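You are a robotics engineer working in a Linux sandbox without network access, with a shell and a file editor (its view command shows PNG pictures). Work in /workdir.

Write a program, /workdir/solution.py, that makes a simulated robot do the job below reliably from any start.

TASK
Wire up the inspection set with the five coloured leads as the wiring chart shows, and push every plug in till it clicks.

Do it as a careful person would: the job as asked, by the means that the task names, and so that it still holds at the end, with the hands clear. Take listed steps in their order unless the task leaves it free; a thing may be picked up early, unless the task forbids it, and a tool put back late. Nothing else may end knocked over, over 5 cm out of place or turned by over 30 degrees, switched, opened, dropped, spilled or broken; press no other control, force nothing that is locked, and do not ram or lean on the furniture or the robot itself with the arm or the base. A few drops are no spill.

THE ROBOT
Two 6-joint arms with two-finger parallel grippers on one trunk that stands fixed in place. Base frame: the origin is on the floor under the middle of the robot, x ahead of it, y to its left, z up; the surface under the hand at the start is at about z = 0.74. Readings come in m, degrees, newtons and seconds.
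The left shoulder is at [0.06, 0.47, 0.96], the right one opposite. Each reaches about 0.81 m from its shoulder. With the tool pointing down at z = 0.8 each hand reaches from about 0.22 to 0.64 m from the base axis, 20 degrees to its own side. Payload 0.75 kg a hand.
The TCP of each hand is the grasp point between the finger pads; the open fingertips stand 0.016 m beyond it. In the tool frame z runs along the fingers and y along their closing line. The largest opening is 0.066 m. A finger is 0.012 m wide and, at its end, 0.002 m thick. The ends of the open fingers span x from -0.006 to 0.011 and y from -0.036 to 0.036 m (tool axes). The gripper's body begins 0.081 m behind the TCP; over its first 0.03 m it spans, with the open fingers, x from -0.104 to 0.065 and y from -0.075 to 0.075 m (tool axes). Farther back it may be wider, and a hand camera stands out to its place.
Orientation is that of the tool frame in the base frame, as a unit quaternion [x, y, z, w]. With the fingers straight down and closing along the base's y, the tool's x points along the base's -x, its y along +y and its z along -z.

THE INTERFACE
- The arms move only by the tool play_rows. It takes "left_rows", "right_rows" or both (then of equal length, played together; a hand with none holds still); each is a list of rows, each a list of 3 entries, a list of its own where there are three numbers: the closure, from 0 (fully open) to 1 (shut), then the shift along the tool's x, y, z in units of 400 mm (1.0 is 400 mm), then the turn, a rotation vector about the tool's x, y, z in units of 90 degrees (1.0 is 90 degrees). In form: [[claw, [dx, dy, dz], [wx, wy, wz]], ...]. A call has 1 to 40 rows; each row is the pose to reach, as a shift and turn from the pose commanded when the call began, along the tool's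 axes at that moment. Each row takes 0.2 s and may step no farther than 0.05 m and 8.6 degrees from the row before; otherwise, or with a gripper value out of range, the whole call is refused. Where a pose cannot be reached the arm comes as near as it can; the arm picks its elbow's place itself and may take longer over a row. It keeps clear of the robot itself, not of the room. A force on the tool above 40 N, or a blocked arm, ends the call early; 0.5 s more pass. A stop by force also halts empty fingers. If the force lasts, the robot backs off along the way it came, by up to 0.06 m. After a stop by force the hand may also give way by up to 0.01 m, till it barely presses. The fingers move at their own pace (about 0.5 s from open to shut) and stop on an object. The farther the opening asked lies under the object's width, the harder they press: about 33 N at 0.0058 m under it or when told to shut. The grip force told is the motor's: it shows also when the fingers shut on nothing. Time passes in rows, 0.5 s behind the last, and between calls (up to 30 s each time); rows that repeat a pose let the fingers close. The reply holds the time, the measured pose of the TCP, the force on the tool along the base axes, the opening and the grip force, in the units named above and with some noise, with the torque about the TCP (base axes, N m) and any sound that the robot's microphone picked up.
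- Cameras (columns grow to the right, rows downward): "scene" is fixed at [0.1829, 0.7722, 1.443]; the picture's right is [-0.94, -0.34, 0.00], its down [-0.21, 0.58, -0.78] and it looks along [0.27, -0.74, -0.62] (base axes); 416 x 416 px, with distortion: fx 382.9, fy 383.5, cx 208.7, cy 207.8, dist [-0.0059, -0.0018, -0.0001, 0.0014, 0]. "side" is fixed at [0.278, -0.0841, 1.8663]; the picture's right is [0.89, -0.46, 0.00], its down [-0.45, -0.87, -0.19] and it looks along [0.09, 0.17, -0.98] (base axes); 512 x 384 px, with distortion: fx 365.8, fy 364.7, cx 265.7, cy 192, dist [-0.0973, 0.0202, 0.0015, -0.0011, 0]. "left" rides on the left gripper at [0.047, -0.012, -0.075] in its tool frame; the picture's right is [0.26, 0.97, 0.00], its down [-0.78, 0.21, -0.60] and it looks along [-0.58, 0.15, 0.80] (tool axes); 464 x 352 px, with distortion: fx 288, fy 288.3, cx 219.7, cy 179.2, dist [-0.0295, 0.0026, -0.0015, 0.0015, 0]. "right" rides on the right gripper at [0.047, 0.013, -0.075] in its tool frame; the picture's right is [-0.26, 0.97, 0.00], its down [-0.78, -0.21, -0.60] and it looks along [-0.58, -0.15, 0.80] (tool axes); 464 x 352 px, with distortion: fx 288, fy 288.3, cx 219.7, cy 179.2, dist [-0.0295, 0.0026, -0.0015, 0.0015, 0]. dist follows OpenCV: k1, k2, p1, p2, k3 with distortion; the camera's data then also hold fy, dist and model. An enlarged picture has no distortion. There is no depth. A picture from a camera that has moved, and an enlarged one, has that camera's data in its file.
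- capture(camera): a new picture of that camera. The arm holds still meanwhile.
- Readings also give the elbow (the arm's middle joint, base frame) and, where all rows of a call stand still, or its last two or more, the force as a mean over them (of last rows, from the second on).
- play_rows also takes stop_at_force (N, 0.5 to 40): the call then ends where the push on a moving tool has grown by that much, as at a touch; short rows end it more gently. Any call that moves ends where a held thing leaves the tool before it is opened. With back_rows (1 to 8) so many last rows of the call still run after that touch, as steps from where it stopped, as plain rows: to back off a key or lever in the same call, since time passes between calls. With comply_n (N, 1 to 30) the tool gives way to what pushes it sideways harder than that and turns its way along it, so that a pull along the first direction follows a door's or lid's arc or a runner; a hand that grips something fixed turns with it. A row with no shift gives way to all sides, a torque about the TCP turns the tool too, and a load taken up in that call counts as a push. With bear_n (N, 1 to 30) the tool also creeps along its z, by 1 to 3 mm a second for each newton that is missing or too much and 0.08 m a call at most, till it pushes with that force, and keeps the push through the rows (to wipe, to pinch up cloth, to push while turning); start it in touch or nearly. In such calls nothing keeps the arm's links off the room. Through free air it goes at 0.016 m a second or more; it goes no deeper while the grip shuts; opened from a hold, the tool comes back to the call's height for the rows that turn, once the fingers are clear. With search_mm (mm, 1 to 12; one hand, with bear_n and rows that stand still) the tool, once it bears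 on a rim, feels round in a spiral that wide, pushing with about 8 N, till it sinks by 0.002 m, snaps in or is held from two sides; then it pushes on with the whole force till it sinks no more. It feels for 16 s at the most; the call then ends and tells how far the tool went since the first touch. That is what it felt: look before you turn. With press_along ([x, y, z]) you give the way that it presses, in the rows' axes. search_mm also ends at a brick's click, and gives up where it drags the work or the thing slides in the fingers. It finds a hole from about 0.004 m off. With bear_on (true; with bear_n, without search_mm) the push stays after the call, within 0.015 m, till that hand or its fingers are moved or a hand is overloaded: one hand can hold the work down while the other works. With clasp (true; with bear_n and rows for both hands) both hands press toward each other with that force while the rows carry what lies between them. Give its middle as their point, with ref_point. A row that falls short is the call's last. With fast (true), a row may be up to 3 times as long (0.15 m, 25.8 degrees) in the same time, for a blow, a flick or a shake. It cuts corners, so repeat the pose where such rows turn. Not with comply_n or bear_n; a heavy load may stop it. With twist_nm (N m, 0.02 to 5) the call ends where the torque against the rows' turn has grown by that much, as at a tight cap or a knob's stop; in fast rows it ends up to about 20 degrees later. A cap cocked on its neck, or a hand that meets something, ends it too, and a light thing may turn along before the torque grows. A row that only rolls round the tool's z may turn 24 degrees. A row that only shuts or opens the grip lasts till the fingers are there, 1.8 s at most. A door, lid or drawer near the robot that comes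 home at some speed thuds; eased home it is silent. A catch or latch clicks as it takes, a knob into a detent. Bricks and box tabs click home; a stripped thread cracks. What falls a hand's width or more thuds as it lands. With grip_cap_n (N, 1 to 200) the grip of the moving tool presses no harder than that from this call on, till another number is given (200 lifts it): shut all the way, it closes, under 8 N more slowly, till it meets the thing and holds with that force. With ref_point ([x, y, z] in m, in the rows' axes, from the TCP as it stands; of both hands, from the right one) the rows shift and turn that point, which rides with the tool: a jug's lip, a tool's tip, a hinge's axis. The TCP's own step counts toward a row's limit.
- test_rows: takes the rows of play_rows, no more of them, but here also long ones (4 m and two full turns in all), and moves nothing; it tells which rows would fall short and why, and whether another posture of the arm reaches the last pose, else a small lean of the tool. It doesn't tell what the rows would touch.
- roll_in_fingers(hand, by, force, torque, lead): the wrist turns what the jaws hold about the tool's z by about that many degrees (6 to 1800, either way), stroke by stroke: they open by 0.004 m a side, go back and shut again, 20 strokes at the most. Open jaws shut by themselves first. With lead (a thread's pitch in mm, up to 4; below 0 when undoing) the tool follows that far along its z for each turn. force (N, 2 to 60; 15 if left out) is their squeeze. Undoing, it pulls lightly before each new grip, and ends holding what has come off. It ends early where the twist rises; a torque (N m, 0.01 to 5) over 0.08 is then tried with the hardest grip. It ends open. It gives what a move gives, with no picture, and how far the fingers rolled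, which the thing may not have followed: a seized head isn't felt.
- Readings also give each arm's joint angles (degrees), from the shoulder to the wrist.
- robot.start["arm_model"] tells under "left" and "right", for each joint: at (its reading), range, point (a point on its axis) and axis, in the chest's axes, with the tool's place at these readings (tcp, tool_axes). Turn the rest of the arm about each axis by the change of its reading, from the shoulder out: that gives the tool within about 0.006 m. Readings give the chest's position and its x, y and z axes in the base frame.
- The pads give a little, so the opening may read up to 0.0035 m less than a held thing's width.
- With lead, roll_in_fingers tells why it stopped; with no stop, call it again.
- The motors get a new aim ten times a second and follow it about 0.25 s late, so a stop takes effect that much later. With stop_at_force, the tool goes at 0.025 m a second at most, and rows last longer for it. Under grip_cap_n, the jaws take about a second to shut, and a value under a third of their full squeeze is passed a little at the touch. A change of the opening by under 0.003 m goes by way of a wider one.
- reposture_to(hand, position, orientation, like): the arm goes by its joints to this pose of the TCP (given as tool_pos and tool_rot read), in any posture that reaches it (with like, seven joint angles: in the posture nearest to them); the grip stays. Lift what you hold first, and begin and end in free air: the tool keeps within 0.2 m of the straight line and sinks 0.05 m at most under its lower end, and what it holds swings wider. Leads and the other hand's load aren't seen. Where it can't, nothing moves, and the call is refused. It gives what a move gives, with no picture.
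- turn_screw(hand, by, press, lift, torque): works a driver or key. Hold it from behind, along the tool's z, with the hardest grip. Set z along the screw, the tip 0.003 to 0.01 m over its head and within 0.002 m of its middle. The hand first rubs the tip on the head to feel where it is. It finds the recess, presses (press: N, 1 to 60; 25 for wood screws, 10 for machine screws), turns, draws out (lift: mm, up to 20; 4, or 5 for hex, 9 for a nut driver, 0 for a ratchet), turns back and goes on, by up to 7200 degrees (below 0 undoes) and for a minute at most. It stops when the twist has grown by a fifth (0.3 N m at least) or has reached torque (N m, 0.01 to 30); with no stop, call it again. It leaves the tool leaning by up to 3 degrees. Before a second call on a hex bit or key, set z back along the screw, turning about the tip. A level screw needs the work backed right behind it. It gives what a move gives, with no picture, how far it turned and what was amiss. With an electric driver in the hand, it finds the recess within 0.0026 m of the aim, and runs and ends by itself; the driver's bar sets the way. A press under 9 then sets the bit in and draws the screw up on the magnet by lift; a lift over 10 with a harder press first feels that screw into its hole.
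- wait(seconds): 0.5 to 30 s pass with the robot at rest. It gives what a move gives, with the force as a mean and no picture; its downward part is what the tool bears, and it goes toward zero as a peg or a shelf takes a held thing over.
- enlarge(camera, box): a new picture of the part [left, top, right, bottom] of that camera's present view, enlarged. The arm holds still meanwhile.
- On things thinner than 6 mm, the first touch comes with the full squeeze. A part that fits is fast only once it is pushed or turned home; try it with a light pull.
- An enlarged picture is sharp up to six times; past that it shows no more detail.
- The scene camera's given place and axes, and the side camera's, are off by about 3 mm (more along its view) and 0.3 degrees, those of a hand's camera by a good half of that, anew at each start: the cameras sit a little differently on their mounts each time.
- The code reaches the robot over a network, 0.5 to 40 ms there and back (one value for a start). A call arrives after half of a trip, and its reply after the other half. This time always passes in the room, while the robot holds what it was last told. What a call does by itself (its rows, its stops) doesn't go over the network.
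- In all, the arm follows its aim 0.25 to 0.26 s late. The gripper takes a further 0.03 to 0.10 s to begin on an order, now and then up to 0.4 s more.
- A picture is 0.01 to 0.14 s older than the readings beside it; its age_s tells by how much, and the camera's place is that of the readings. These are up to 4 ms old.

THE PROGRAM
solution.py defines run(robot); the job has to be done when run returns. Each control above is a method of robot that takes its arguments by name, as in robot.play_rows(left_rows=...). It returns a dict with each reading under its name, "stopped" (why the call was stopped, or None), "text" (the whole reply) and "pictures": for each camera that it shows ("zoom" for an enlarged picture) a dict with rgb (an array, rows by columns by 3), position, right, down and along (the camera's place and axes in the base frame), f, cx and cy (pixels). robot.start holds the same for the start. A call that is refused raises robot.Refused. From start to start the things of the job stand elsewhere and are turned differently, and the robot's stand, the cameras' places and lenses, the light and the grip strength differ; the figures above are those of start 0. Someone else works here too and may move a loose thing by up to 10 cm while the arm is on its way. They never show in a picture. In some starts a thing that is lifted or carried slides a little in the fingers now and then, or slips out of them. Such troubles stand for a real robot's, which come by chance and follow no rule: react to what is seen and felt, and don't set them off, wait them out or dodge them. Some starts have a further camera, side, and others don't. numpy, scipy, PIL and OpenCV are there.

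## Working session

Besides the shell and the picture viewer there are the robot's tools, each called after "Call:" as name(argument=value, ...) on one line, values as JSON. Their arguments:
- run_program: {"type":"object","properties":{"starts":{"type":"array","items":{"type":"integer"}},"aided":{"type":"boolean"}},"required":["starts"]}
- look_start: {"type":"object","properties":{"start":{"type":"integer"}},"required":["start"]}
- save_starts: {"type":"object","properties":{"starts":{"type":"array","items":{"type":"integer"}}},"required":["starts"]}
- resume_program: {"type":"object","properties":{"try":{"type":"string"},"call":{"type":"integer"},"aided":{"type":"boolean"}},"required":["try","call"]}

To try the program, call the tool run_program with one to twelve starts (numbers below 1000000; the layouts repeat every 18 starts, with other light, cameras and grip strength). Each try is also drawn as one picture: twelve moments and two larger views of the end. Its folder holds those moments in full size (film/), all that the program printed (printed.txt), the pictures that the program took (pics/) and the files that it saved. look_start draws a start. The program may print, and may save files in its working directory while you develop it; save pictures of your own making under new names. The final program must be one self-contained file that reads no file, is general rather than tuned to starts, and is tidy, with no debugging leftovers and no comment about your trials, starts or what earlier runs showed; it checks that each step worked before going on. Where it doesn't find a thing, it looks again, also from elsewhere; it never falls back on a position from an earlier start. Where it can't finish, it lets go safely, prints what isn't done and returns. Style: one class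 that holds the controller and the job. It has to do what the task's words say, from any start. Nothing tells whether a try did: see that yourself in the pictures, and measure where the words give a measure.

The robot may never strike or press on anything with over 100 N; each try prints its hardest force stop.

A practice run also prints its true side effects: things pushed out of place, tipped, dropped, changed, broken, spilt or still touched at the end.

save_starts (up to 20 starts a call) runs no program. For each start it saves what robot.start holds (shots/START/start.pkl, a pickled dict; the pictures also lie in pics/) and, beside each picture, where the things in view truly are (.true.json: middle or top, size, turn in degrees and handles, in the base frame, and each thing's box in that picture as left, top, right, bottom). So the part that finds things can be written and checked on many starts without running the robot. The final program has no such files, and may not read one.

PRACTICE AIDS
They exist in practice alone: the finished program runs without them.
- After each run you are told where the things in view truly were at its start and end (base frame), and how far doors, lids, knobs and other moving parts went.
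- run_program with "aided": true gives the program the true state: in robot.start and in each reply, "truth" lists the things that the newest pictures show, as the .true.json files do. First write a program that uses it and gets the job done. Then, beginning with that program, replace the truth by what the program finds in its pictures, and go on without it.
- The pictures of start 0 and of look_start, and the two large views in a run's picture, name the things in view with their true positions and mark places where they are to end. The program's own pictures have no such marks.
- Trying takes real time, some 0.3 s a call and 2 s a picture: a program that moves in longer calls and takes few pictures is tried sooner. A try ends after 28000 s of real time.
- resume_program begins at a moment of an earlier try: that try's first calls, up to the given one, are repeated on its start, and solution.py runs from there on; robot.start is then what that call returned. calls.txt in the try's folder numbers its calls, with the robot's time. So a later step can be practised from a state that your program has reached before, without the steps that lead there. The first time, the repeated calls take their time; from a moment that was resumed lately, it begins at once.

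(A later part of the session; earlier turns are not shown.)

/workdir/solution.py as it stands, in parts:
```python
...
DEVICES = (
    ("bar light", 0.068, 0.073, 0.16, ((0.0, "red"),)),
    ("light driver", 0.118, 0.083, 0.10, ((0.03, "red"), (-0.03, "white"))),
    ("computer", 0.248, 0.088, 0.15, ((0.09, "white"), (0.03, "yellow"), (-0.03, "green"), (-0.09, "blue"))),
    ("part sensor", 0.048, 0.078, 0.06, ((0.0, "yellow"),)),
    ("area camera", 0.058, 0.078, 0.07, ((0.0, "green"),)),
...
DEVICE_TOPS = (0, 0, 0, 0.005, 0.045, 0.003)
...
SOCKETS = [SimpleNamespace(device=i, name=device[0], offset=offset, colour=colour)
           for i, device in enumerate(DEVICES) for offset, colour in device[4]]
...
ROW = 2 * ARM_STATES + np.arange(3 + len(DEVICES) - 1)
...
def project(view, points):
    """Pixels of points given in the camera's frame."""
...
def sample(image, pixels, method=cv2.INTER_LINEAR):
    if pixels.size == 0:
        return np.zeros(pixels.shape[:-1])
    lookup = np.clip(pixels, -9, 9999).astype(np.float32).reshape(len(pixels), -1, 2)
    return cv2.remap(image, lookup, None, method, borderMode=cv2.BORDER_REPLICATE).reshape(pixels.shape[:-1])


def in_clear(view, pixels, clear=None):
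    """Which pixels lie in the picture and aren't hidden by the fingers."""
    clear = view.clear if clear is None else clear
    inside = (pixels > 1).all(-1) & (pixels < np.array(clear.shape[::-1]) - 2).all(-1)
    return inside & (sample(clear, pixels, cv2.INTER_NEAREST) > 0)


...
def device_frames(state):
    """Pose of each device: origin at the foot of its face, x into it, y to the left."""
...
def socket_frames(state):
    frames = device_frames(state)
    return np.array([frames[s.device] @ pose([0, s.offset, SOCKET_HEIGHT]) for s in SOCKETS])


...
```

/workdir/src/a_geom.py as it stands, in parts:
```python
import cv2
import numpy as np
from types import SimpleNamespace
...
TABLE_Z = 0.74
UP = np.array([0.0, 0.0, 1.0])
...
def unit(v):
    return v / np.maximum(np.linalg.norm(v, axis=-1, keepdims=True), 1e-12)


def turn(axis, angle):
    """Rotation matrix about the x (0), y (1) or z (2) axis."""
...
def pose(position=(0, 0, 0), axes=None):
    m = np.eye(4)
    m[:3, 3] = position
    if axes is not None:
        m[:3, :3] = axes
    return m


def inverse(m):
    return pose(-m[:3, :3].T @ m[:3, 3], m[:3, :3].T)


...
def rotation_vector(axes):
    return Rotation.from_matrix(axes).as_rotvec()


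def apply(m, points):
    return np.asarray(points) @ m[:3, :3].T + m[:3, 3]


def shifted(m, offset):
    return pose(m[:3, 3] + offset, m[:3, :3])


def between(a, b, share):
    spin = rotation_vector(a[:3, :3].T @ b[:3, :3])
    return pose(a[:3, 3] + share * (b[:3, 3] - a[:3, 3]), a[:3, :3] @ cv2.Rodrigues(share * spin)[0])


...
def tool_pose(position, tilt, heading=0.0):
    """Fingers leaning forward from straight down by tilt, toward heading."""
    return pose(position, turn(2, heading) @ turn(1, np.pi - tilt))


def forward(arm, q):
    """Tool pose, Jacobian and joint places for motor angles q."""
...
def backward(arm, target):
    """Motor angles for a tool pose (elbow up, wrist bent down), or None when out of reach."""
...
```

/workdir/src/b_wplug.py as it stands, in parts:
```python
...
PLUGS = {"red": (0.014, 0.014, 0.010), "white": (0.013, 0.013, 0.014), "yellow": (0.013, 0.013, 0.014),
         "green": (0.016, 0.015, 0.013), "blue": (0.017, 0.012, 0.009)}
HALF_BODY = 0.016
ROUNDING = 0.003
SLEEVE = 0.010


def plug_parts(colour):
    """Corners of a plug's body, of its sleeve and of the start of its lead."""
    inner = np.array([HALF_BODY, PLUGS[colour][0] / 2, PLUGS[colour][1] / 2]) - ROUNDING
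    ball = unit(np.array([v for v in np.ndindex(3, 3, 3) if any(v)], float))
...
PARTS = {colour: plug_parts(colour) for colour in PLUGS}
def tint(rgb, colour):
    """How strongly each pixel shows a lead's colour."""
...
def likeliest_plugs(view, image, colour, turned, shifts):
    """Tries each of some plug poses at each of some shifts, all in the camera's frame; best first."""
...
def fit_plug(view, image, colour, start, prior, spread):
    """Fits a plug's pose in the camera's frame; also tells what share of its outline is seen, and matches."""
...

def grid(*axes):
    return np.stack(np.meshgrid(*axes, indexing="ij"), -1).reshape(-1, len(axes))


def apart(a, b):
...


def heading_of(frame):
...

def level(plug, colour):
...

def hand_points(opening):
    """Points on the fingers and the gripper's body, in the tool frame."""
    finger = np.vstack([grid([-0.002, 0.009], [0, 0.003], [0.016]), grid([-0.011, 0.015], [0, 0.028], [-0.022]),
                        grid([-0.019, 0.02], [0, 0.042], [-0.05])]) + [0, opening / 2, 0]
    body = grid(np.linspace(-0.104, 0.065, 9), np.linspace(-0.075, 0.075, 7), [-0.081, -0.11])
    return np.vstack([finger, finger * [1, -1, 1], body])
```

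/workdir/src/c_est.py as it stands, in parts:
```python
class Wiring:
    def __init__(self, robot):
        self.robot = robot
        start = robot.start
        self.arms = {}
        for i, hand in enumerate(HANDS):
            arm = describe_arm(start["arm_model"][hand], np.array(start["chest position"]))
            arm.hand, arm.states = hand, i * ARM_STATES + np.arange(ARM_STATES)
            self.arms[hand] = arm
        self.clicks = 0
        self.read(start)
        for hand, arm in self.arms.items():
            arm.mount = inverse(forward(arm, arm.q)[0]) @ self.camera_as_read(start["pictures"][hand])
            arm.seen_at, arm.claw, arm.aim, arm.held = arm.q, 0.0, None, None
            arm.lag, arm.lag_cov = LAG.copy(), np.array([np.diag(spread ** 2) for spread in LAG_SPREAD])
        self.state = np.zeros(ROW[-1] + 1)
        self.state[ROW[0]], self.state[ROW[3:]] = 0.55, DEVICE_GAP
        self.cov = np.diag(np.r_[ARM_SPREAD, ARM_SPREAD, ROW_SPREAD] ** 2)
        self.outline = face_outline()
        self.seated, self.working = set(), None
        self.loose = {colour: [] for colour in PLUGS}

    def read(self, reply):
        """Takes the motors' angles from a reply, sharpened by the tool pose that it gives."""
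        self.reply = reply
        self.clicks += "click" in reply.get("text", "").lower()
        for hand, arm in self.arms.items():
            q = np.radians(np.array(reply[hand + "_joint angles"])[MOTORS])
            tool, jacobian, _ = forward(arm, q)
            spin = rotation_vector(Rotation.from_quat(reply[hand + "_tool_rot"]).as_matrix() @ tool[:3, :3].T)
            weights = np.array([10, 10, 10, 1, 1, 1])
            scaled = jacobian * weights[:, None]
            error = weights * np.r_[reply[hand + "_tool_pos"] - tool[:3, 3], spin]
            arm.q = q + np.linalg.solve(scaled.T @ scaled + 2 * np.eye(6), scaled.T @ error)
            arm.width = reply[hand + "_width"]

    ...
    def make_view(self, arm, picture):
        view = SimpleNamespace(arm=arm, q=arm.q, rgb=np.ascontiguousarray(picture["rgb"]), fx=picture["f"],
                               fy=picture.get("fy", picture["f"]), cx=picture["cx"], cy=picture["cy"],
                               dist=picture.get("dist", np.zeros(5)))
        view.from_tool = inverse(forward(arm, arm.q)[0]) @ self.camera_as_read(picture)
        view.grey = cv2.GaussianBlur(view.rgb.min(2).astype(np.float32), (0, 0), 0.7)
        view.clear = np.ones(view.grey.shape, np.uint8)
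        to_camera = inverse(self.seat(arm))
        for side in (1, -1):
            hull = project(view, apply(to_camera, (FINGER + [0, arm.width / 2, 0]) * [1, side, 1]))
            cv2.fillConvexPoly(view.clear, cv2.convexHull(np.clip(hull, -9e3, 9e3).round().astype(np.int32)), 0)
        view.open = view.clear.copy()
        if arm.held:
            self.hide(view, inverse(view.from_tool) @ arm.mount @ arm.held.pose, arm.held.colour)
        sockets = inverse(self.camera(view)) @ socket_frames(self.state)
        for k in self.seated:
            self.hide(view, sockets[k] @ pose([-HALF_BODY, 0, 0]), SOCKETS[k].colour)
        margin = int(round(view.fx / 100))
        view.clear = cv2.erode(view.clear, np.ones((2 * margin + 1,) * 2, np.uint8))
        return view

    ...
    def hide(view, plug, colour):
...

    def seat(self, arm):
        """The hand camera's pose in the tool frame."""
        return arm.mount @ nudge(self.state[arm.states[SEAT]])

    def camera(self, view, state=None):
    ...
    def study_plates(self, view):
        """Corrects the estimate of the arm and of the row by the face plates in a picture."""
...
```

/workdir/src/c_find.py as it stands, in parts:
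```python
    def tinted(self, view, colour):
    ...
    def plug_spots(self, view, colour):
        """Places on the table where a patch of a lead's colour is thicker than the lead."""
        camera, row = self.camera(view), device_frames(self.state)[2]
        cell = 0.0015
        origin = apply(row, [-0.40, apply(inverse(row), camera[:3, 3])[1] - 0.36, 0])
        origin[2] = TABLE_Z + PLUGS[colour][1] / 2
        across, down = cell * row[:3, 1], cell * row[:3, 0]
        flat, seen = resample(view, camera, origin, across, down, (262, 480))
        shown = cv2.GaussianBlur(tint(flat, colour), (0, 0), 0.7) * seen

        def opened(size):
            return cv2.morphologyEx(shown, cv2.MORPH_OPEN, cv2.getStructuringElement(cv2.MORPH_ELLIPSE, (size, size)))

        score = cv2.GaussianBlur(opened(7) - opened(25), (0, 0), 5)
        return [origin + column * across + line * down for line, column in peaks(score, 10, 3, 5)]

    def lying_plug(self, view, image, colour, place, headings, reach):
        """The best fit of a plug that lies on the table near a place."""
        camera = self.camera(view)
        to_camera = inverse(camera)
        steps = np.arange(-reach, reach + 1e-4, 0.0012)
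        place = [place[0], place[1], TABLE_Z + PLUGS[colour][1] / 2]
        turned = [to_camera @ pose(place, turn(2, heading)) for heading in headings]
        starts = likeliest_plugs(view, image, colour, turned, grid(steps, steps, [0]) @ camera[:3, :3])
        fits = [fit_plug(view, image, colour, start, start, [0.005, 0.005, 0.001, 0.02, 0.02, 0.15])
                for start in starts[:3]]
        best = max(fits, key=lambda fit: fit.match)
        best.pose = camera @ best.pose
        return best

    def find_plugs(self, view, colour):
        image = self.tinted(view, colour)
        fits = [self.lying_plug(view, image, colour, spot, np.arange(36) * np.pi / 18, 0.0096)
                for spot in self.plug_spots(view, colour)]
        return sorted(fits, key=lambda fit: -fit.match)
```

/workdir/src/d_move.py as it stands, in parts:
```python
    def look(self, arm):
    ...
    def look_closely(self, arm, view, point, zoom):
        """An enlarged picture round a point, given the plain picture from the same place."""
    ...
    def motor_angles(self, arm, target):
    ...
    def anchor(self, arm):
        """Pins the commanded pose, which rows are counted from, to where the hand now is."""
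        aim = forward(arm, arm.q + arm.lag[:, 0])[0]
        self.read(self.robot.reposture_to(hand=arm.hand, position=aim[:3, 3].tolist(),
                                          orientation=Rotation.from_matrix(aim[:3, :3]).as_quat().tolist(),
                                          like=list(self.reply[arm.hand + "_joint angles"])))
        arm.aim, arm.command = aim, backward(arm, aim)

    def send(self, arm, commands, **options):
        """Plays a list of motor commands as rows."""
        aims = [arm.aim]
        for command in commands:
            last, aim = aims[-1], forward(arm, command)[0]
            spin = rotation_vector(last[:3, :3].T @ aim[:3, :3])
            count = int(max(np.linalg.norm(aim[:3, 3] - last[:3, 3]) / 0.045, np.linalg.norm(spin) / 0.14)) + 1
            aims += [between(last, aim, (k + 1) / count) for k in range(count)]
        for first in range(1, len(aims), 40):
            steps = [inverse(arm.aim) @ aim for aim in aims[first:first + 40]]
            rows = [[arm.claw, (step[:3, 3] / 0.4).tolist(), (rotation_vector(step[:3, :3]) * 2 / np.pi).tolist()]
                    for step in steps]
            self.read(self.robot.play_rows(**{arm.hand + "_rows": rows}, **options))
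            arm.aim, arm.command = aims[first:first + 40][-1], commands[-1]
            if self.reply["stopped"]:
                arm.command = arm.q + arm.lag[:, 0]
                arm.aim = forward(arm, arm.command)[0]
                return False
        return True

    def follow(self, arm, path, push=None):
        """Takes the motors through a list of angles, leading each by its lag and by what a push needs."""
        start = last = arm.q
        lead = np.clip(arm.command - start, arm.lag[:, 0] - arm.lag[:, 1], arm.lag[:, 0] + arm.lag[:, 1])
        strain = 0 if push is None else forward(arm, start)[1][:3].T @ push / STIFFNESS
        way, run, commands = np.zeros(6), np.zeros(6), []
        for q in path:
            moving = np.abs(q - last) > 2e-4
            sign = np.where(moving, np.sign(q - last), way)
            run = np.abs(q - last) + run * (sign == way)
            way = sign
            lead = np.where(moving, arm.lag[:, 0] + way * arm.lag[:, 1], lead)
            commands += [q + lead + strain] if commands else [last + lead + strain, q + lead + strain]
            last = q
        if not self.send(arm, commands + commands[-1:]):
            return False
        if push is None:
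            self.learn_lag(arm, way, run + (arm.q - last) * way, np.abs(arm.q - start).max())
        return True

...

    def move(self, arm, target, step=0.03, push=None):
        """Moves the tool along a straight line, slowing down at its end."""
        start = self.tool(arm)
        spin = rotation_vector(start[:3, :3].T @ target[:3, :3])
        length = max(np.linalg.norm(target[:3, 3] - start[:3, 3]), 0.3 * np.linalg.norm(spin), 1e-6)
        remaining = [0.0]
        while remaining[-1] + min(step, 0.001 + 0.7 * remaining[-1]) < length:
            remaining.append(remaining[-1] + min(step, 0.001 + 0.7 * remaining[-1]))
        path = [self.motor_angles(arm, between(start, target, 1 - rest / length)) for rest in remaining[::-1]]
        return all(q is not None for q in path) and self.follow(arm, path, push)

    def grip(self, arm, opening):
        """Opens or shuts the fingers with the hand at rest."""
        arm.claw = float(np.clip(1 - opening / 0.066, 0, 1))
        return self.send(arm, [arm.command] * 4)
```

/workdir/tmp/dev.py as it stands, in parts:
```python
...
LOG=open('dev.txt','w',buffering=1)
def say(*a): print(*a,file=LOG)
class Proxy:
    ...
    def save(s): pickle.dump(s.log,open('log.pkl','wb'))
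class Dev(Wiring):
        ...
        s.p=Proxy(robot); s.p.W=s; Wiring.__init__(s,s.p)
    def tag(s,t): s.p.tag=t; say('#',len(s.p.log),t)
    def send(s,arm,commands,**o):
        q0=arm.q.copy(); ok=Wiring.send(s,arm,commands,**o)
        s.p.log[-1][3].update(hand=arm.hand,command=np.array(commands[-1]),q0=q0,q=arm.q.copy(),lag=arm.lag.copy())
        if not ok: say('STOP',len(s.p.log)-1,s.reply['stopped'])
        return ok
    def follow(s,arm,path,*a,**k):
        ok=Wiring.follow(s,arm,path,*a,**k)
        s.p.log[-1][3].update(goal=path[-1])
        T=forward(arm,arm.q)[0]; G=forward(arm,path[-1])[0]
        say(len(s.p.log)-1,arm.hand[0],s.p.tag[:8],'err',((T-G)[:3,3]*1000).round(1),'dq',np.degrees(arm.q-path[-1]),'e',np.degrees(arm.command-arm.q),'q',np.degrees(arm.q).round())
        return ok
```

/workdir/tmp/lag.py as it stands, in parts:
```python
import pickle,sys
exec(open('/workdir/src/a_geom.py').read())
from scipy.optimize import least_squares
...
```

View /workdir/tmp/a.png

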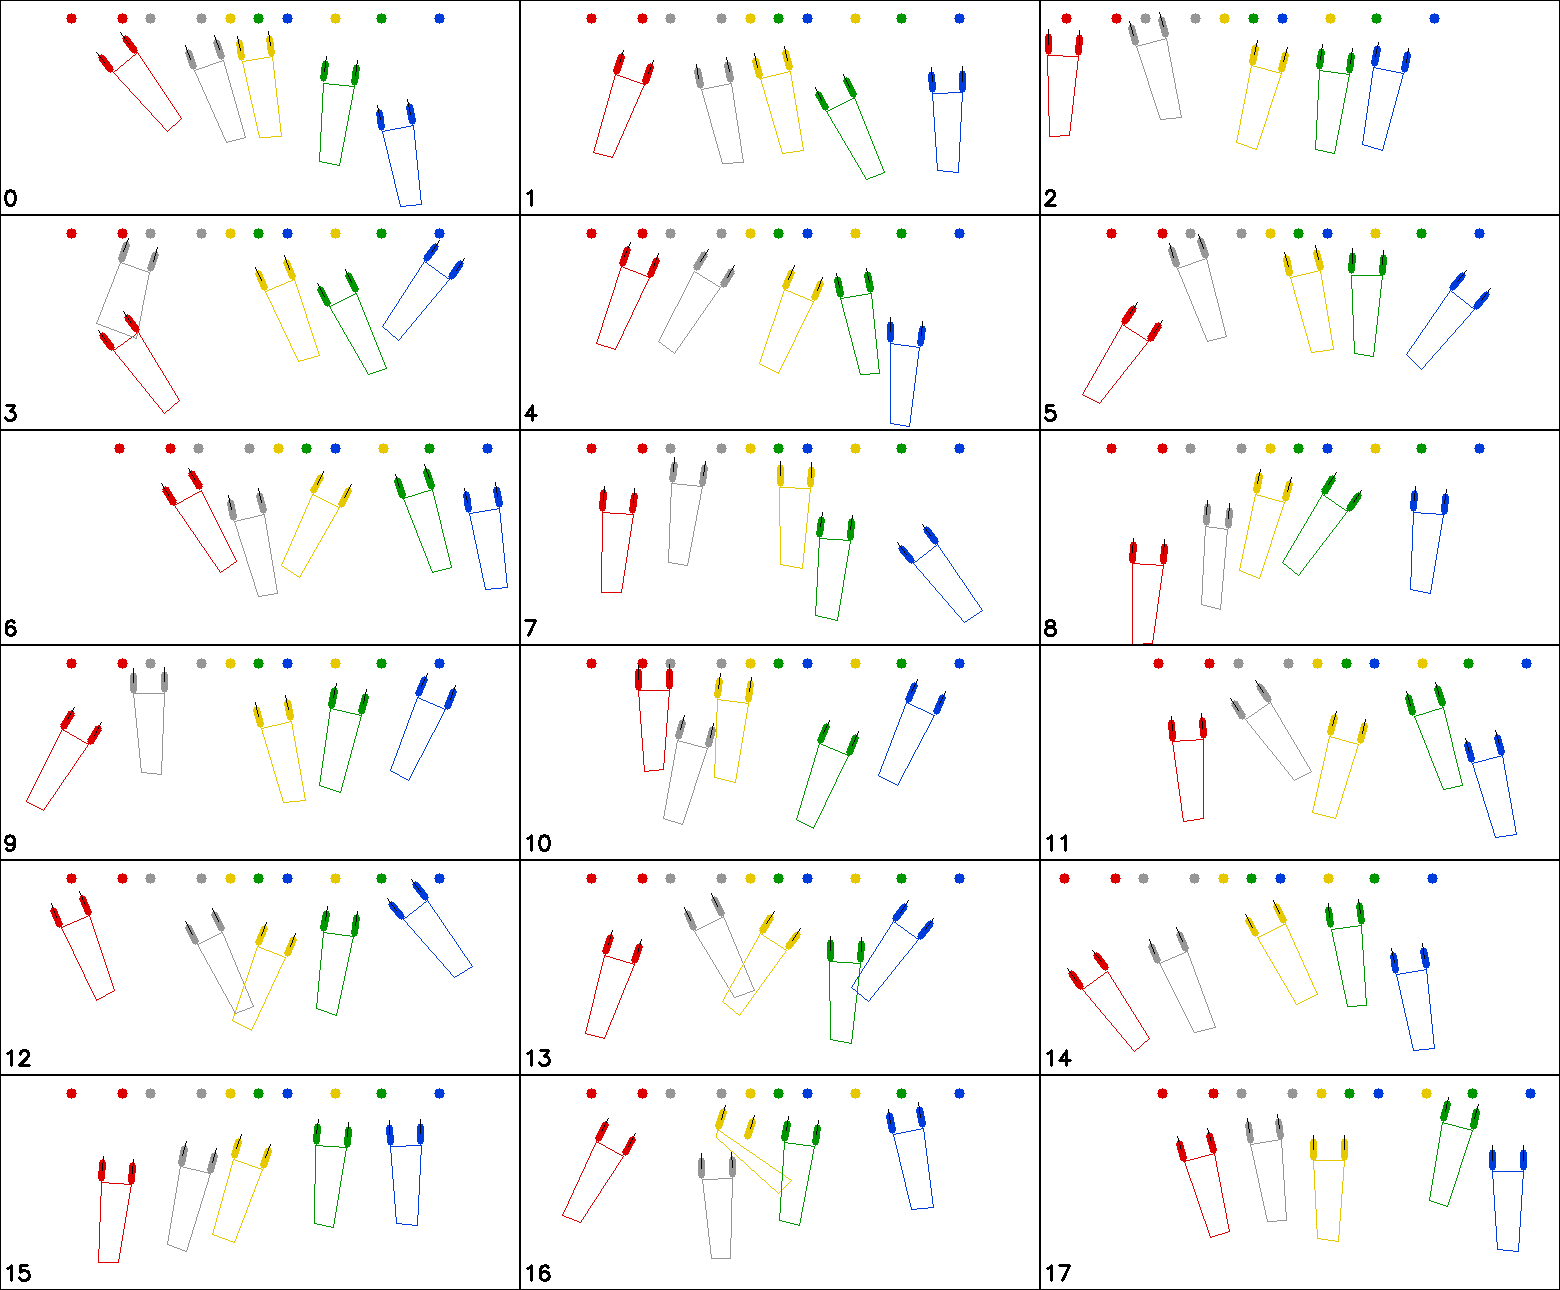

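```bash
cd /workdir; rm src/e_job.py; python3 - <<'EOF'
s=open('src/b_wplug.py').read()
a=s.index("def hand_points")
s=s[:a]+'''def hand_points(opening):
    """Points on the fingers and on the gripper's body, in the tool frame."""
    across, out, z = grid([0, 0.5, 1], [0, 0.5, 1], np.linspace(0.016, -0.05, 9)).T
    back = (0.016 - z) / 0.066
    finger = np.c_[-0.002 - 0.017 * back + across * (0.011 + 0.028 * back), opening / 2 + out * (0.003 + 0.04 * back), z]
    body = grid(np.linspace(-0.104, 0.065, 9), np.linspace(-0.075, 0.075, 7), [-0.081, -0.11])
    return np.vstack([finger, finger * [1, -1, 1], body])


def hold_pose(thickness, tilt, gap=0.0022):
    """The tool's pose in the frame of a lying thing, with the fingertips that far over the table."""
    tool = tool_pose([0, 0, 0], tilt)
    tips = [0.002, 0, gap + 0.0045 * abs(np.sin(tilt)) - thickness / 2]
    return shifted(tool, tips - apply(tool, [0.0035, 0, 0.016]))


def finger_room(frame, hold, opening):
    """Points in and between the fingers of a hold, up to the height at which leads may hang."""
    points = apply(frame @ hold, grid(np.arange(-0.005, 0.0126, 0.0025), np.linspace(-1, 1, 13) * (opening / 2 + 0.003),
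                                      np.arange(-0.04, 0.02, 0.0025)))
    return points[(points[:, 2] > TABLE_Z + 0.001) & (points[:, 2] < TABLE_Z + HANGING)]


def head_room(plug, colour):
    """Points over a lying plug, up to the height at which leads may hang."""
    width, height, tip = PLUGS[colour]
    return apply(plug, grid(np.arange(-HALF_BODY, HALF_BODY + tip, 0.0025), np.linspace(-0.5, 0.5, 5) * width,
                            np.arange(height / 2, HANGING - height / 2, 0.0025)))


def lead_curve(a, b):
    """The likely course over the table of a lead between two plugs, these included."""
    ends = [apply(plug, [-HALF_BODY - SLEEVE, 0, 0])[:2] for plug in (a, b)]
    t = np.linspace(0, 1, 50)[:, None]
    for bow in np.arange(0.02, 0.3, 0.01):
        handles = ends[0] - bow * a[:2, 0], ends[1] - bow * b[:2, 0]
        curve = (1 - t) ** 3 * ends[0] + 3 * t * (1 - t) * ((1 - t) * handles[0] + t * handles[1]) + t ** 3 * ends[1]
        if np.linalg.norm(np.diff(curve, axis=0), axis=1).sum() > LEAD_LENGTH:
            break
    body = np.c_[np.linspace(HALF_BODY, -HALF_BODY, 5), np.zeros((5, 2))]
    return np.vstack([apply(a, body)[:, :2], curve, apply(b, body[::-1])[:, :2]])


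def chance_covered(plug, curve):
    """How likely a lead that is expected along a curve comes to lie over a plug or close beside it."""
    along = np.r_[0, np.cumsum(np.linalg.norm(np.diff(curve, axis=0), axis=1))]
    doubt = 0.004 + 0.16 * np.minimum(along, along[-1] - along)
    axis = apply(plug, grid([-0.02, -0.005, 0.01, 0.025], [0], [0]))[:, None, :2]
    beyond = np.maximum(np.linalg.norm(curve - axis, axis=2).min(0) - 0.02, 0)
    return (np.exp(-0.5 * (beyond / doubt) ** 2) * np.minimum(0.018 / doubt, 1)).max()


def towed(plug, by):
    """Where a loose plug ends up when its lead's other end is taken to a place."""
    way = np.r_[by[:2, 3] - plug[:2, 3], 0]
    return shifted(plug, unit(way) * max(np.linalg.norm(way) - 0.75 * LEAD_LENGTH, 0))


def span(a, b):
    """The distance that a lead has to bridge between two plugs."""
    return np.linalg.norm(apply(a, [-HALF_BODY - SLEEVE, 0, 0]) - apply(b, [-HALF_BODY - SLEEVE, 0, 0]))
'''
s=s.replace("SLEEVE = 0.010\n","SLEEVE = 0.010\nLEAD_LENGTH = 0.35\nLEAD_THICKNESS = 0.0045\nHANGING = 0.044\nCARRY_Z = 0.815\n")
open('src/b_wplug.py','w').write(s)

s=open('src/c_est.py').read()
s=s.replace("""        self.clicks += "click" in reply.get("text", "").lower()\n""","""        self.clicks += any(sound in str(reply.get("heard")) for sound in ("snap", "click"))\n""")
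s=s.replace("""        sockets = inverse(self.camera(view)) @ socket_frames(self.state)
        for k in self.seated:
            self.hide(view, sockets[k] @ pose([-HALF_BODY, 0, 0]), SOCKETS[k].colour)
""","""        for k in self.seated:
            self.hide(view, inverse(self.camera(view)) @ self.home(k), SOCKETS[k].colour)
""")
s=s.replace("""    def seat(self, arm):""","""    def home(self, k):
        \"\"\"The pose of a plug that is fully in a socket.\"\"\"
        return socket_frames(self.state)[k] @ pose([-HALF_BODY, 0, 0])

    def seat(self, arm):""")
s=s.replace("        self.loose = {colour: [] for colour in PLUGS}\n","        self.loose = {colour: [] for colour in PLUGS}\n        self.setbacks = np.zeros(len(SOCKETS))\n")
open('src/c_est.py','w').write(s)

s=open('src/d_move.py').read()
s=s.replace("""                arm.command = arm.q + arm.lag[:, 0]
                arm.aim = forward(arm, arm.command)[0]
""","""                arm.aim, arm.command, arm.adrift = forward(arm, arm.q)[0], arm.q, True
""").replace("arm.aim, arm.command = aim, backward(arm, aim)","arm.aim, arm.command, arm.adrift = aim, backward(arm, aim), False")
s=s.replace("def follow(self, arm, path, push=None):","def follow(self, arm, path, push=None, **options):").replace("self.send(arm, commands + commands[-1:]):","self.send(arm, commands + commands[-1:], **options):")
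s=s.replace("strain = 0 if push","flex = 0 if push").replace("lead + strain","lead + flex")
a=s.index("    def move("); b=s.index("    def grip(")
s=s[:a]+'''    def move(self, arm, target, step=0.03, **options):
        """Moves the tool along a line, or by its joints where the line is out of reach, easing in at the end."""
        start, goal = self.tool(arm), self.motor_angles(arm, target)
        if goal is None:
            return False
        spin = rotation_vector(start[:3, :3].T @ target[:3, :3])
        length = max(np.linalg.norm(target[:3, 3] - start[:3, 3]), 0.3 * np.linalg.norm(spin),
                     0.15 * np.abs(goal - arm.q).max(), 1e-6)
        remaining = [0.0]
        while remaining[-1] + min(step, 0.001 + 0.7 * remaining[-1]) < length:
            remaining.append(remaining[-1] + min(step, 0.001 + 0.7 * remaining[-1]))
        shares = 1 - np.array(remaining[::-1]) / length
        path = [self.motor_angles(arm, between(start, target, share)) for share in shares]
        if any(q is None for q in path) or np.abs(np.diff([arm.q] + path, axis=0)).max() > 0.35:
            path = [arm.q + share * (goal - arm.q) for share in shares]
        return self.follow(arm, path, **options)

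    def rise(self, arm, height, **options):
        """Lifts the tool to a height, drawing it back from the devices."""
        here, row = self.tool(arm), device_frames(self.state)[2]
        back = max(apply(inverse(row), here[:3, 3])[0] + 0.05, 0)
        if here[2, 3] > height - 0.005:
            return True
        for extra in (0, 0.02, 0.05):
            target = shifted(here, [-back - extra, 0, height - here[2, 3]])
            if backward(arm, target) is not None:
                return self.move(arm, target, **options)
        return False

    def travel(self, arm, target):
        """Takes the empty hand to a pose by way of free air."""
        if self.working and self.working is not arm:
            self.park(self.working)
        self.working = arm
        self.rise(arm, 0.85)
        if arm.adrift:
            self.anchor(arm)
        above = shifted(target, [0, 0, 0.85 - target[2, 3]])
        if target[2, 3] < 0.84 and backward(arm, above) is not None:
            self.move(arm, above)
        return self.move(arm, target)

    def park(self, arm):
        self.working = None
        self.rise(arm, 0.88)
        arm.claw = 0.0
        self.travel(arm, tool_pose([0.32, 0.38 * np.sign(arm.shoulder[1]), 0.98], 0.1))
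        self.working = None

'''+s[b:]
s=s.replace("arm.claw = float(np.clip(1 - opening / 0.066, 0, 1))","arm.claw = claw_for(opening)")
open('src/d_move.py','w').write(s)
open('src/a_geom.py','a').write('''

def claw_for(opening):
    return float(np.clip(1 - opening / 0.066, 0, 1))
''')
EOF
cat >> src/c_find.py <<'EOF'

    def missing(self, colour):
        """How many plugs of a lead are neither in a socket nor known to lie somewhere."""
        return len(self.open_sockets(colour)) - len(self.loose[colour])

    def open_sockets(self, colour):
        return [k for k, socket in enumerate(SOCKETS) if socket.colour == colour and k not in self.seated]

    def note_plugs(self, arm):
        """Takes a picture of the table and brings the list of loose plugs up to date by it."""
        view = self.look(arm)
        self.study_plates(view)
        view.plugs = {}
        for colour, known in self.loose.items():
            wanted = len(self.open_sockets(colour))
            found = []
            for fit in self.find_plugs(view, colour, known) if wanted else []:
                if len(found) == wanted or fit.match < 0.4 or any(apart(fit.pose, plug) < 0.012 for plug in found):
                    continue
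                if fit.match < 0.85:
                    close = self.look_closely(arm, view, fit.pose[:3, 3], 4)
                    fit = self.lying_plug(close, self.tinted(close, colour), colour, fit.pose[:3, 3], HEADINGS, 0.006)
                if fit.match > 0.6 and fit.seen > 0.6:
                    found.append(level(fit.pose, colour))
            corners = grid([-0.03, 0.03], [-0.015, 0.015], [0])
            unseen = [plug for plug in known if all(apart(plug, other) > 0.025 for other in found)
                      and not in_clear(view, self.pixels(view, apply(plug, corners)), view.open).all()]
            self.loose[colour], view.plugs[colour] = (found + unseen)[:wanted], found
        return view

    def pixels(self, view, points):
        return project(view, apply(inverse(self.camera(view)), points))

    def off_devices(self, view):
        """The part of a picture that neither the fingers nor the devices take up."""
        free = view.open.copy()
        for frame, (_, width, height, depth, _) in zip(device_frames(self.state), DEVICES):
            corners = apply(frame, grid([-0.002, depth], [-width / 2 - 0.002, width / 2 + 0.002], [0, height]))
            if apply(inverse(self.camera(view)), corners)[:, 2].min() > 0.01:
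                hull = np.clip(self.pixels(view, corners), -9e3, 9e3).round().astype(np.int32)
                cv2.fillConvexPoly(free, cv2.convexHull(hull), 0)
        return free

    def lead_pixels(self, view, colour, near):
        """Where a picture shows a lead of a colour, at the scale of the things near a place."""
        shown = self.tinted(view, colour)
        if colour != "white":
            return shown > 14 + 0.12 * view.rgb.max(2)
        size = int(0.009 * view.fx / np.linalg.norm(self.camera(view)[:3, 3] - near)) * 2 + 3
        ground = cv2.medianBlur(shown.astype(np.uint8), min(3 * size, 151)).astype(np.float32)
        raised = cv2.morphologyEx(shown, cv2.MORPH_TOPHAT, np.ones((size, size), np.uint8))
        return (raised > 0.12 * ground) & (shown > np.minimum(1.12 * ground, 250))

    def leads_near(self, views, colour, plug, own):
        """A count of the points that all pictures show on some lead other than a given plug."""
        masks = []
        for view in views:
            mask = np.zeros(view.grey.shape, bool)
            for other in PLUGS:
                if (other != colour or own) and (other != "white" or self.may_pass(other, plug)):
                    shown = self.lead_pixels(view, other, plug[:3, 3]).astype(np.uint8)
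                    if other == colour:
                        swollen = np.vstack([part * [1, 1.5, 1.5] for part in PARTS[colour]] + [PARTS[colour][0] + [0.016, 0, 0]])
                        hull = np.clip(self.pixels(view, apply(plug, swollen)), -9e3, 9e3).round().astype(np.int32)
                        cv2.fillConvexPoly(shown, cv2.convexHull(hull), 0)
                    mask |= shown > 0
            masks.append((view, cv2.dilate(mask.astype(np.uint8), np.ones((3, 3), np.uint8)), self.off_devices(view)))

        def count(points):
            seen, free = np.zeros(len(points), bool), np.zeros(len(points), bool)
            for view, mask, sight in masks:
                pixels = self.pixels(view, points)
                here = in_clear(view, pixels, sight)
                seen |= here
                free |= here & ~in_clear(view, pixels, mask)
            taken = seen & ~free
            for k in self.seated:
                local = apply(inverse(self.home(k)), points)
                taken |= (local[:, 0] > -0.045) & (np.abs(local[:, 1:]).max(1) < 0.009)
            return int(taken.sum())

        return count

    def trace_lead(self, view, colour, plug):
        """Frames along the lead behind a lying plug, each with x toward the plug."""
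        shown = cv2.GaussianBlur(self.lead_pixels(view, colour, plug[:3, 3]).astype(np.float32), (0, 0), 1.0)
        frame = pose([*apply(plug, [-HALF_BODY - SLEEVE, 0, 0])[:2], TABLE_Z + LEAD_THICKNESS / 2], plug[:3, :3])
        ahead, frames = grid(-np.arange(0.004, 0.0181, 0.002), [0], [0]), []
        while len(frames) < 11:
            turns = [frame @ pose(axes=turn(2, angle)) for angle in np.radians(np.arange(-36, 37, 4))]
            scores = np.array([sample(shown, self.pixels(view, apply(option, ahead))).mean() for option in turns])
            frame = turns[scores.argmax()] @ pose([-0.01, 0, 0])
            if scores.max() < 0.35 or not in_clear(view, self.pixels(view, [frame[:3, 3]]), view.open)[0]:
                break
            frames.append(frame)
        return frames
EOF
python3 - <<'EOF'
s=open('/workdir/src/c_find.py').read()
s=s.replace('''    def find_plugs(self, view, colour):
        image = self.tinted(view, colour)
        fits = [self.lying_plug(view, image, colour, spot, np.arange(36) * np.pi / 18, 0.0096)
                for spot in self.plug_spots(view, colour)]
        return sorted(fits, key=lambda fit: -fit.match)
''','''    def find_plugs(self, view, colour, known):
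        """Fits at all the places in a picture where a plug shows or was last seen; best first."""
        image, spots = self.tinted(view, colour), self.plug_spots(view, colour)
        spots += [plug[:3, 3] for plug in known if in_clear(view, self.pixels(view, [plug[:3, 3]]), view.open)[0]
                  and all(np.linalg.norm(plug[:3, 3] - spot) > 0.006 for spot in spots)]
        fits = [self.lying_plug(view, image, colour, spot, HEADINGS, 0.0096) for spot in spots]
        return sorted((fit for fit in fits if fit.seen > 0.6), key=lambda fit: -fit.match)
''')
s=s.replace('''        best = max(fits, key=lambda fit: fit.match)
        best.pose''','''        best = max(fits, key=lambda fit: fit.match)
        if not shows_colour(view, best.pose, colour):
            best.match = 0.0
        best.pose''')
s=s.replace("origin = apply(row, [-0.40,","origin = apply(row, [-0.394,")
open('/workdir/src/c_find.py','w').write(s)
s=open('/workdir/src/b_wplug.py').read()
s=s.replace("def grid(*axes):",'''def shows_colour(view, plug, colour):
    """Whether the top of a plug, posed in the camera's frame, has its colour in the picture."""
    top = grid(np.linspace(-0.012, 0.012, 9), [-0.003, 0, 0.003], [PLUGS[colour][1] / 2])
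    pixels = project(view, apply(plug, top))
    rgb = np.stack([sample(np.ascontiguousarray(view.rgb[..., i]), pixels) for i in range(3)], 1).astype(np.float32)
    if colour == "white":
        return np.mean(rgb.min(1) > np.maximum(0.75 * rgb.max(1), 70)) > 0.5
    return np.mean(tint(rgb, colour) > 0.17 * rgb.max(1) + 5) > 0.4


def grid(*axes):''').replace("CARRY_Z = 0.815\n","CARRY_Z = 0.815\nHEADINGS = np.radians(np.arange(0, 360, 10))\n")
open('/workdir/src/b_wplug.py','w').write(s)
EOF
cat > src/e_plan.py <<'EOF'

    # ---------------------------------------------------------------- planning

    @staticmethod
    def strain(arm, target):
        """How awkward a tool pose is for an arm; infinite where it is out of reach."""
        q = backward(arm, target)
        if q is None or (q < arm.limits[:, 0] + 0.08).any() or (q > arm.limits[:, 1] - 0.08).any():
            return np.inf
        elbow, wrist = np.degrees([q[2], q[4]])
        if elbow < 38 or wrist < 12:
            return np.inf
        return (max(65 - elbow, 0) / 15) ** 2 + (max(32 - wrist, 0) / 10) ** 2

    def clearance(self, target, opening, but=None):
        """The least distance from the hand to the table's far parts, the devices and the plugs in them."""
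        points = apply(target, hand_points(opening))
        boxes = [(frame @ pose([depth / 2, 0, (height + extra) / 2]), [depth, width, height + extra])
                 for frame, (_, width, height, depth, _), extra in zip(device_frames(self.state), DEVICES, DEVICE_TOPS)]
        boxes += [(self.home(k) @ pose([-SLEEVE / 2, 0, 0]), [2 * HALF_BODY + SLEEVE, 0.014, 0.014])
                  for k in self.seated - {but}]
        least = np.inf
        for frame, size in boxes:
            beyond = np.abs(apply(inverse(frame), points) - 0) - np.array(size) / 2
            least = min(least, (np.linalg.norm(np.maximum(beyond, 0), axis=1) + np.minimum(beyond.max(1), 0)).min())
        return least

    def holds(self, frame, thickness, goal=None, gap=0.0022, but=None):
        """The best arm and hold for gripping a thing, fit also for taking it to a goal; with their cost."""
        options = []
        for arm in self.arms.values():
            for tilt in range(0 if goal is None else 10, 51, 5):
                hold = hold_pose(thickness, np.radians(tilt), gap)
                cost = ((tilt - 27) / 15) ** 2 + 0.5 * self.strain(arm, frame @ hold)
                cost += 0.2 * self.strain(arm, shifted(frame @ hold @ pose(HOVER), [0, 0, 0.01]))
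                if goal is not None:
                    cost += self.strain(arm, goal @ hold) + 0.2 * self.strain(arm, goal @ pose([-0.03, 0, 0.035]) @ hold)
                options.append((cost, arm, hold))
        for cost, arm, hold in sorted(options, key=lambda option: option[0]):
            if cost < 12 and all(self.clearance(place @ hold, thickness + 0.014, but) > 0.003
                                 for place in (frame, goal) if place is not None):
                return SimpleNamespace(cost=cost, arm=arm, hold=hold)
        return None

    def ends(self, colour):
        """Each socket of a lead with the plug that is in it or meant for it; the left plug goes to the left."""
        plugs = sorted(self.loose[colour], key=lambda plug: -plug[1, 3])
        sockets = self.open_sockets(colour)
        if len(plugs) == 1:
            sockets = [min(sockets, key=lambda k: apart(plugs[0], self.home(k)))]
        return {**{k: self.home(k) for k in self.seated if SOCKETS[k].colour == colour}, **dict(zip(sockets, plugs))}

    def may_pass(self, colour, place):
        """Whether a lead can be near a place at all."""
        ends = list(self.ends(colour).values())
        return len(ends) < 2 or np.linalg.norm(lead_curve(*ends) - place[:2, 3], axis=1).min() < 0.07

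    def crowding(self, colour, plug):
        """How likely a plug at a place would lie under or beside the other leads."""
        ends = [list(self.ends(other).values()) for other in PLUGS if other != colour]
        return sum(chance_covered(plug, lead_curve(*pair)) for pair in ends if len(pair) == 2)

    def next_socket(self):
        """The socket to fill next, in the order that leaves the fewest loose plugs under other leads."""
        plugs = {k: plug for colour in PLUGS for k, plug in self.ends(colour).items()}
        todo = frozenset(plugs) - self.seated
        homes = {k: self.home(k) for k in plugs}
        partner = {k: j for k in plugs for j in plugs if j != k and SOCKETS[j].colour == SOCKETS[k].colour}
        direct = {k: self.holds(plugs[k], PLUGS[SOCKETS[k].colour][1], homes[k]) for k in todo}

        def place(k, left):
            if k not in left:
                return homes[k]
            return towed(plugs[k], homes[partner[k]]) if partner.get(k) in todo - left else plugs[k]

        @lru_cache(None)
        def risk(k, j, left):
            return chance_covered(place(k, left), lead_curve(place(j, left), place(partner[j], left)))

        def cost(k, left):
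            mate = partner.get(k)
            others = [j for j in partner if j < partner[j] and k not in (j, partner[j])]
            total = sum(risk(k, j, left & {k, mate, j, partner[j]}) for j in others)
            if mate in left:
                return total + 0.6 * apart(plugs[k], homes[k])
            return total + (0.8 if direct[k] is None else 0)

        @lru_cache(None)
        def best(left):
            options = [(cost(k, left) + 0.02 * len(left) * self.setbacks[k] + best(left - {k})[0], k) for k in left]
            return min(options, default=(0.0, None))

        return best(todo)[1]

    def resting_place(self, arm, k):
        """A free place to put the held plug down, from which a hand can take it to its socket."""
        colour, hold = arm.held.colour, inverse(self.seat(arm) @ arm.held.pose)
        here, row = self.held_plug(arm), device_frames(self.state)[2]
        mates = [(j, plug) for j, plug in self.ends(colour).items()]
        curves = [lead_curve(*pair.values()) for pair in map(self.ends, set(PLUGS) - {colour}) if len(pair) == 2]
        options = []
        for back, y, heading in grid(np.arange(0.07, 0.24, 0.025), np.arange(-0.4, 0.51, 0.025), [-0.45, 0, 0.45]):
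            spot = level(pose([row[0, 3] - back, y, 0], turn(2, heading)), colour)
            cost = 0.3 * self.strain(arm, spot @ hold) + 3 * apart(spot, here) + 3 * apart(spot, self.home(k))
            if cost < 9 and not any(apart(spot, plug) < 0.05 or j in self.seated and span(spot, plug) > 0.87 * LEAD_LENGTH
                                    for j, plug in mates):
                options.append((cost + abs(heading) + 6 * sum(chance_covered(spot, curve) for curve in curves), spot))
        best = (np.inf, None)
        for cost, spot in sorted(options, key=lambda option: option[0]):
            if cost < best[0] and self.clearance(spot @ hold, 0.03) > 0.003:
                onward = self.holds(spot, PLUGS[colour][1], self.home(k))
                if onward and cost + 0.4 * onward.cost < best[0]:
                    best = (cost + 0.4 * onward.cost, spot)
        return best[1]
EOF
sed -i 's/np.abs(apply(inverse(frame), points) - 0)/np.abs(apply(inverse(frame), points))/; s/to the table.s far parts, the devices and the plugs in them/to the devices and the plugs in them/' src/e_plan.py
sed -i 's/^import numpy as np/import numpy as np\nfrom functools import lru_cache/' src/a_geom.py
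sed -i 's/^CARRY_Z = 0.815/CARRY_Z = 0.815\nHOVER = (0.012, 0, -0.07)/' src/b_wplug.py
cat > src/f_job.py <<'EOF'

    # ---------------------------------------------------------------- looking round

    def study_row(self):
        """Shows the face plates to both hands from several sides; tells whether each hand has made them out."""
        stations = ((0.33, 0.18, 0.93, 48, 0), (0.42, 0.05, 0.87, 40, 0), (0.44, 0.33, 0.87, 22, 0),
                    (0.44, 0.2, 0.86, 28, -20), (0.36, 0.1, 0.9, 45, 0), (0.38, 0.28, 0.9, 35, 10))
        for arm in self.arms.values():
            side, good = np.sign(arm.shoulder[1]), 0
            for x, y, z, tilt, heading in stations:
                if good < 4:
                    self.travel(arm, tool_pose([x, y * side, z], np.radians(tilt), np.radians(heading * side)))
                    good += self.study_plates(self.look(arm))
            if good < 2:
                return False
        return True

    def look_down(self, place, arm=None, turned=0.0):
        """Brings a hand's camera over a place on the table and notes the plugs there."""
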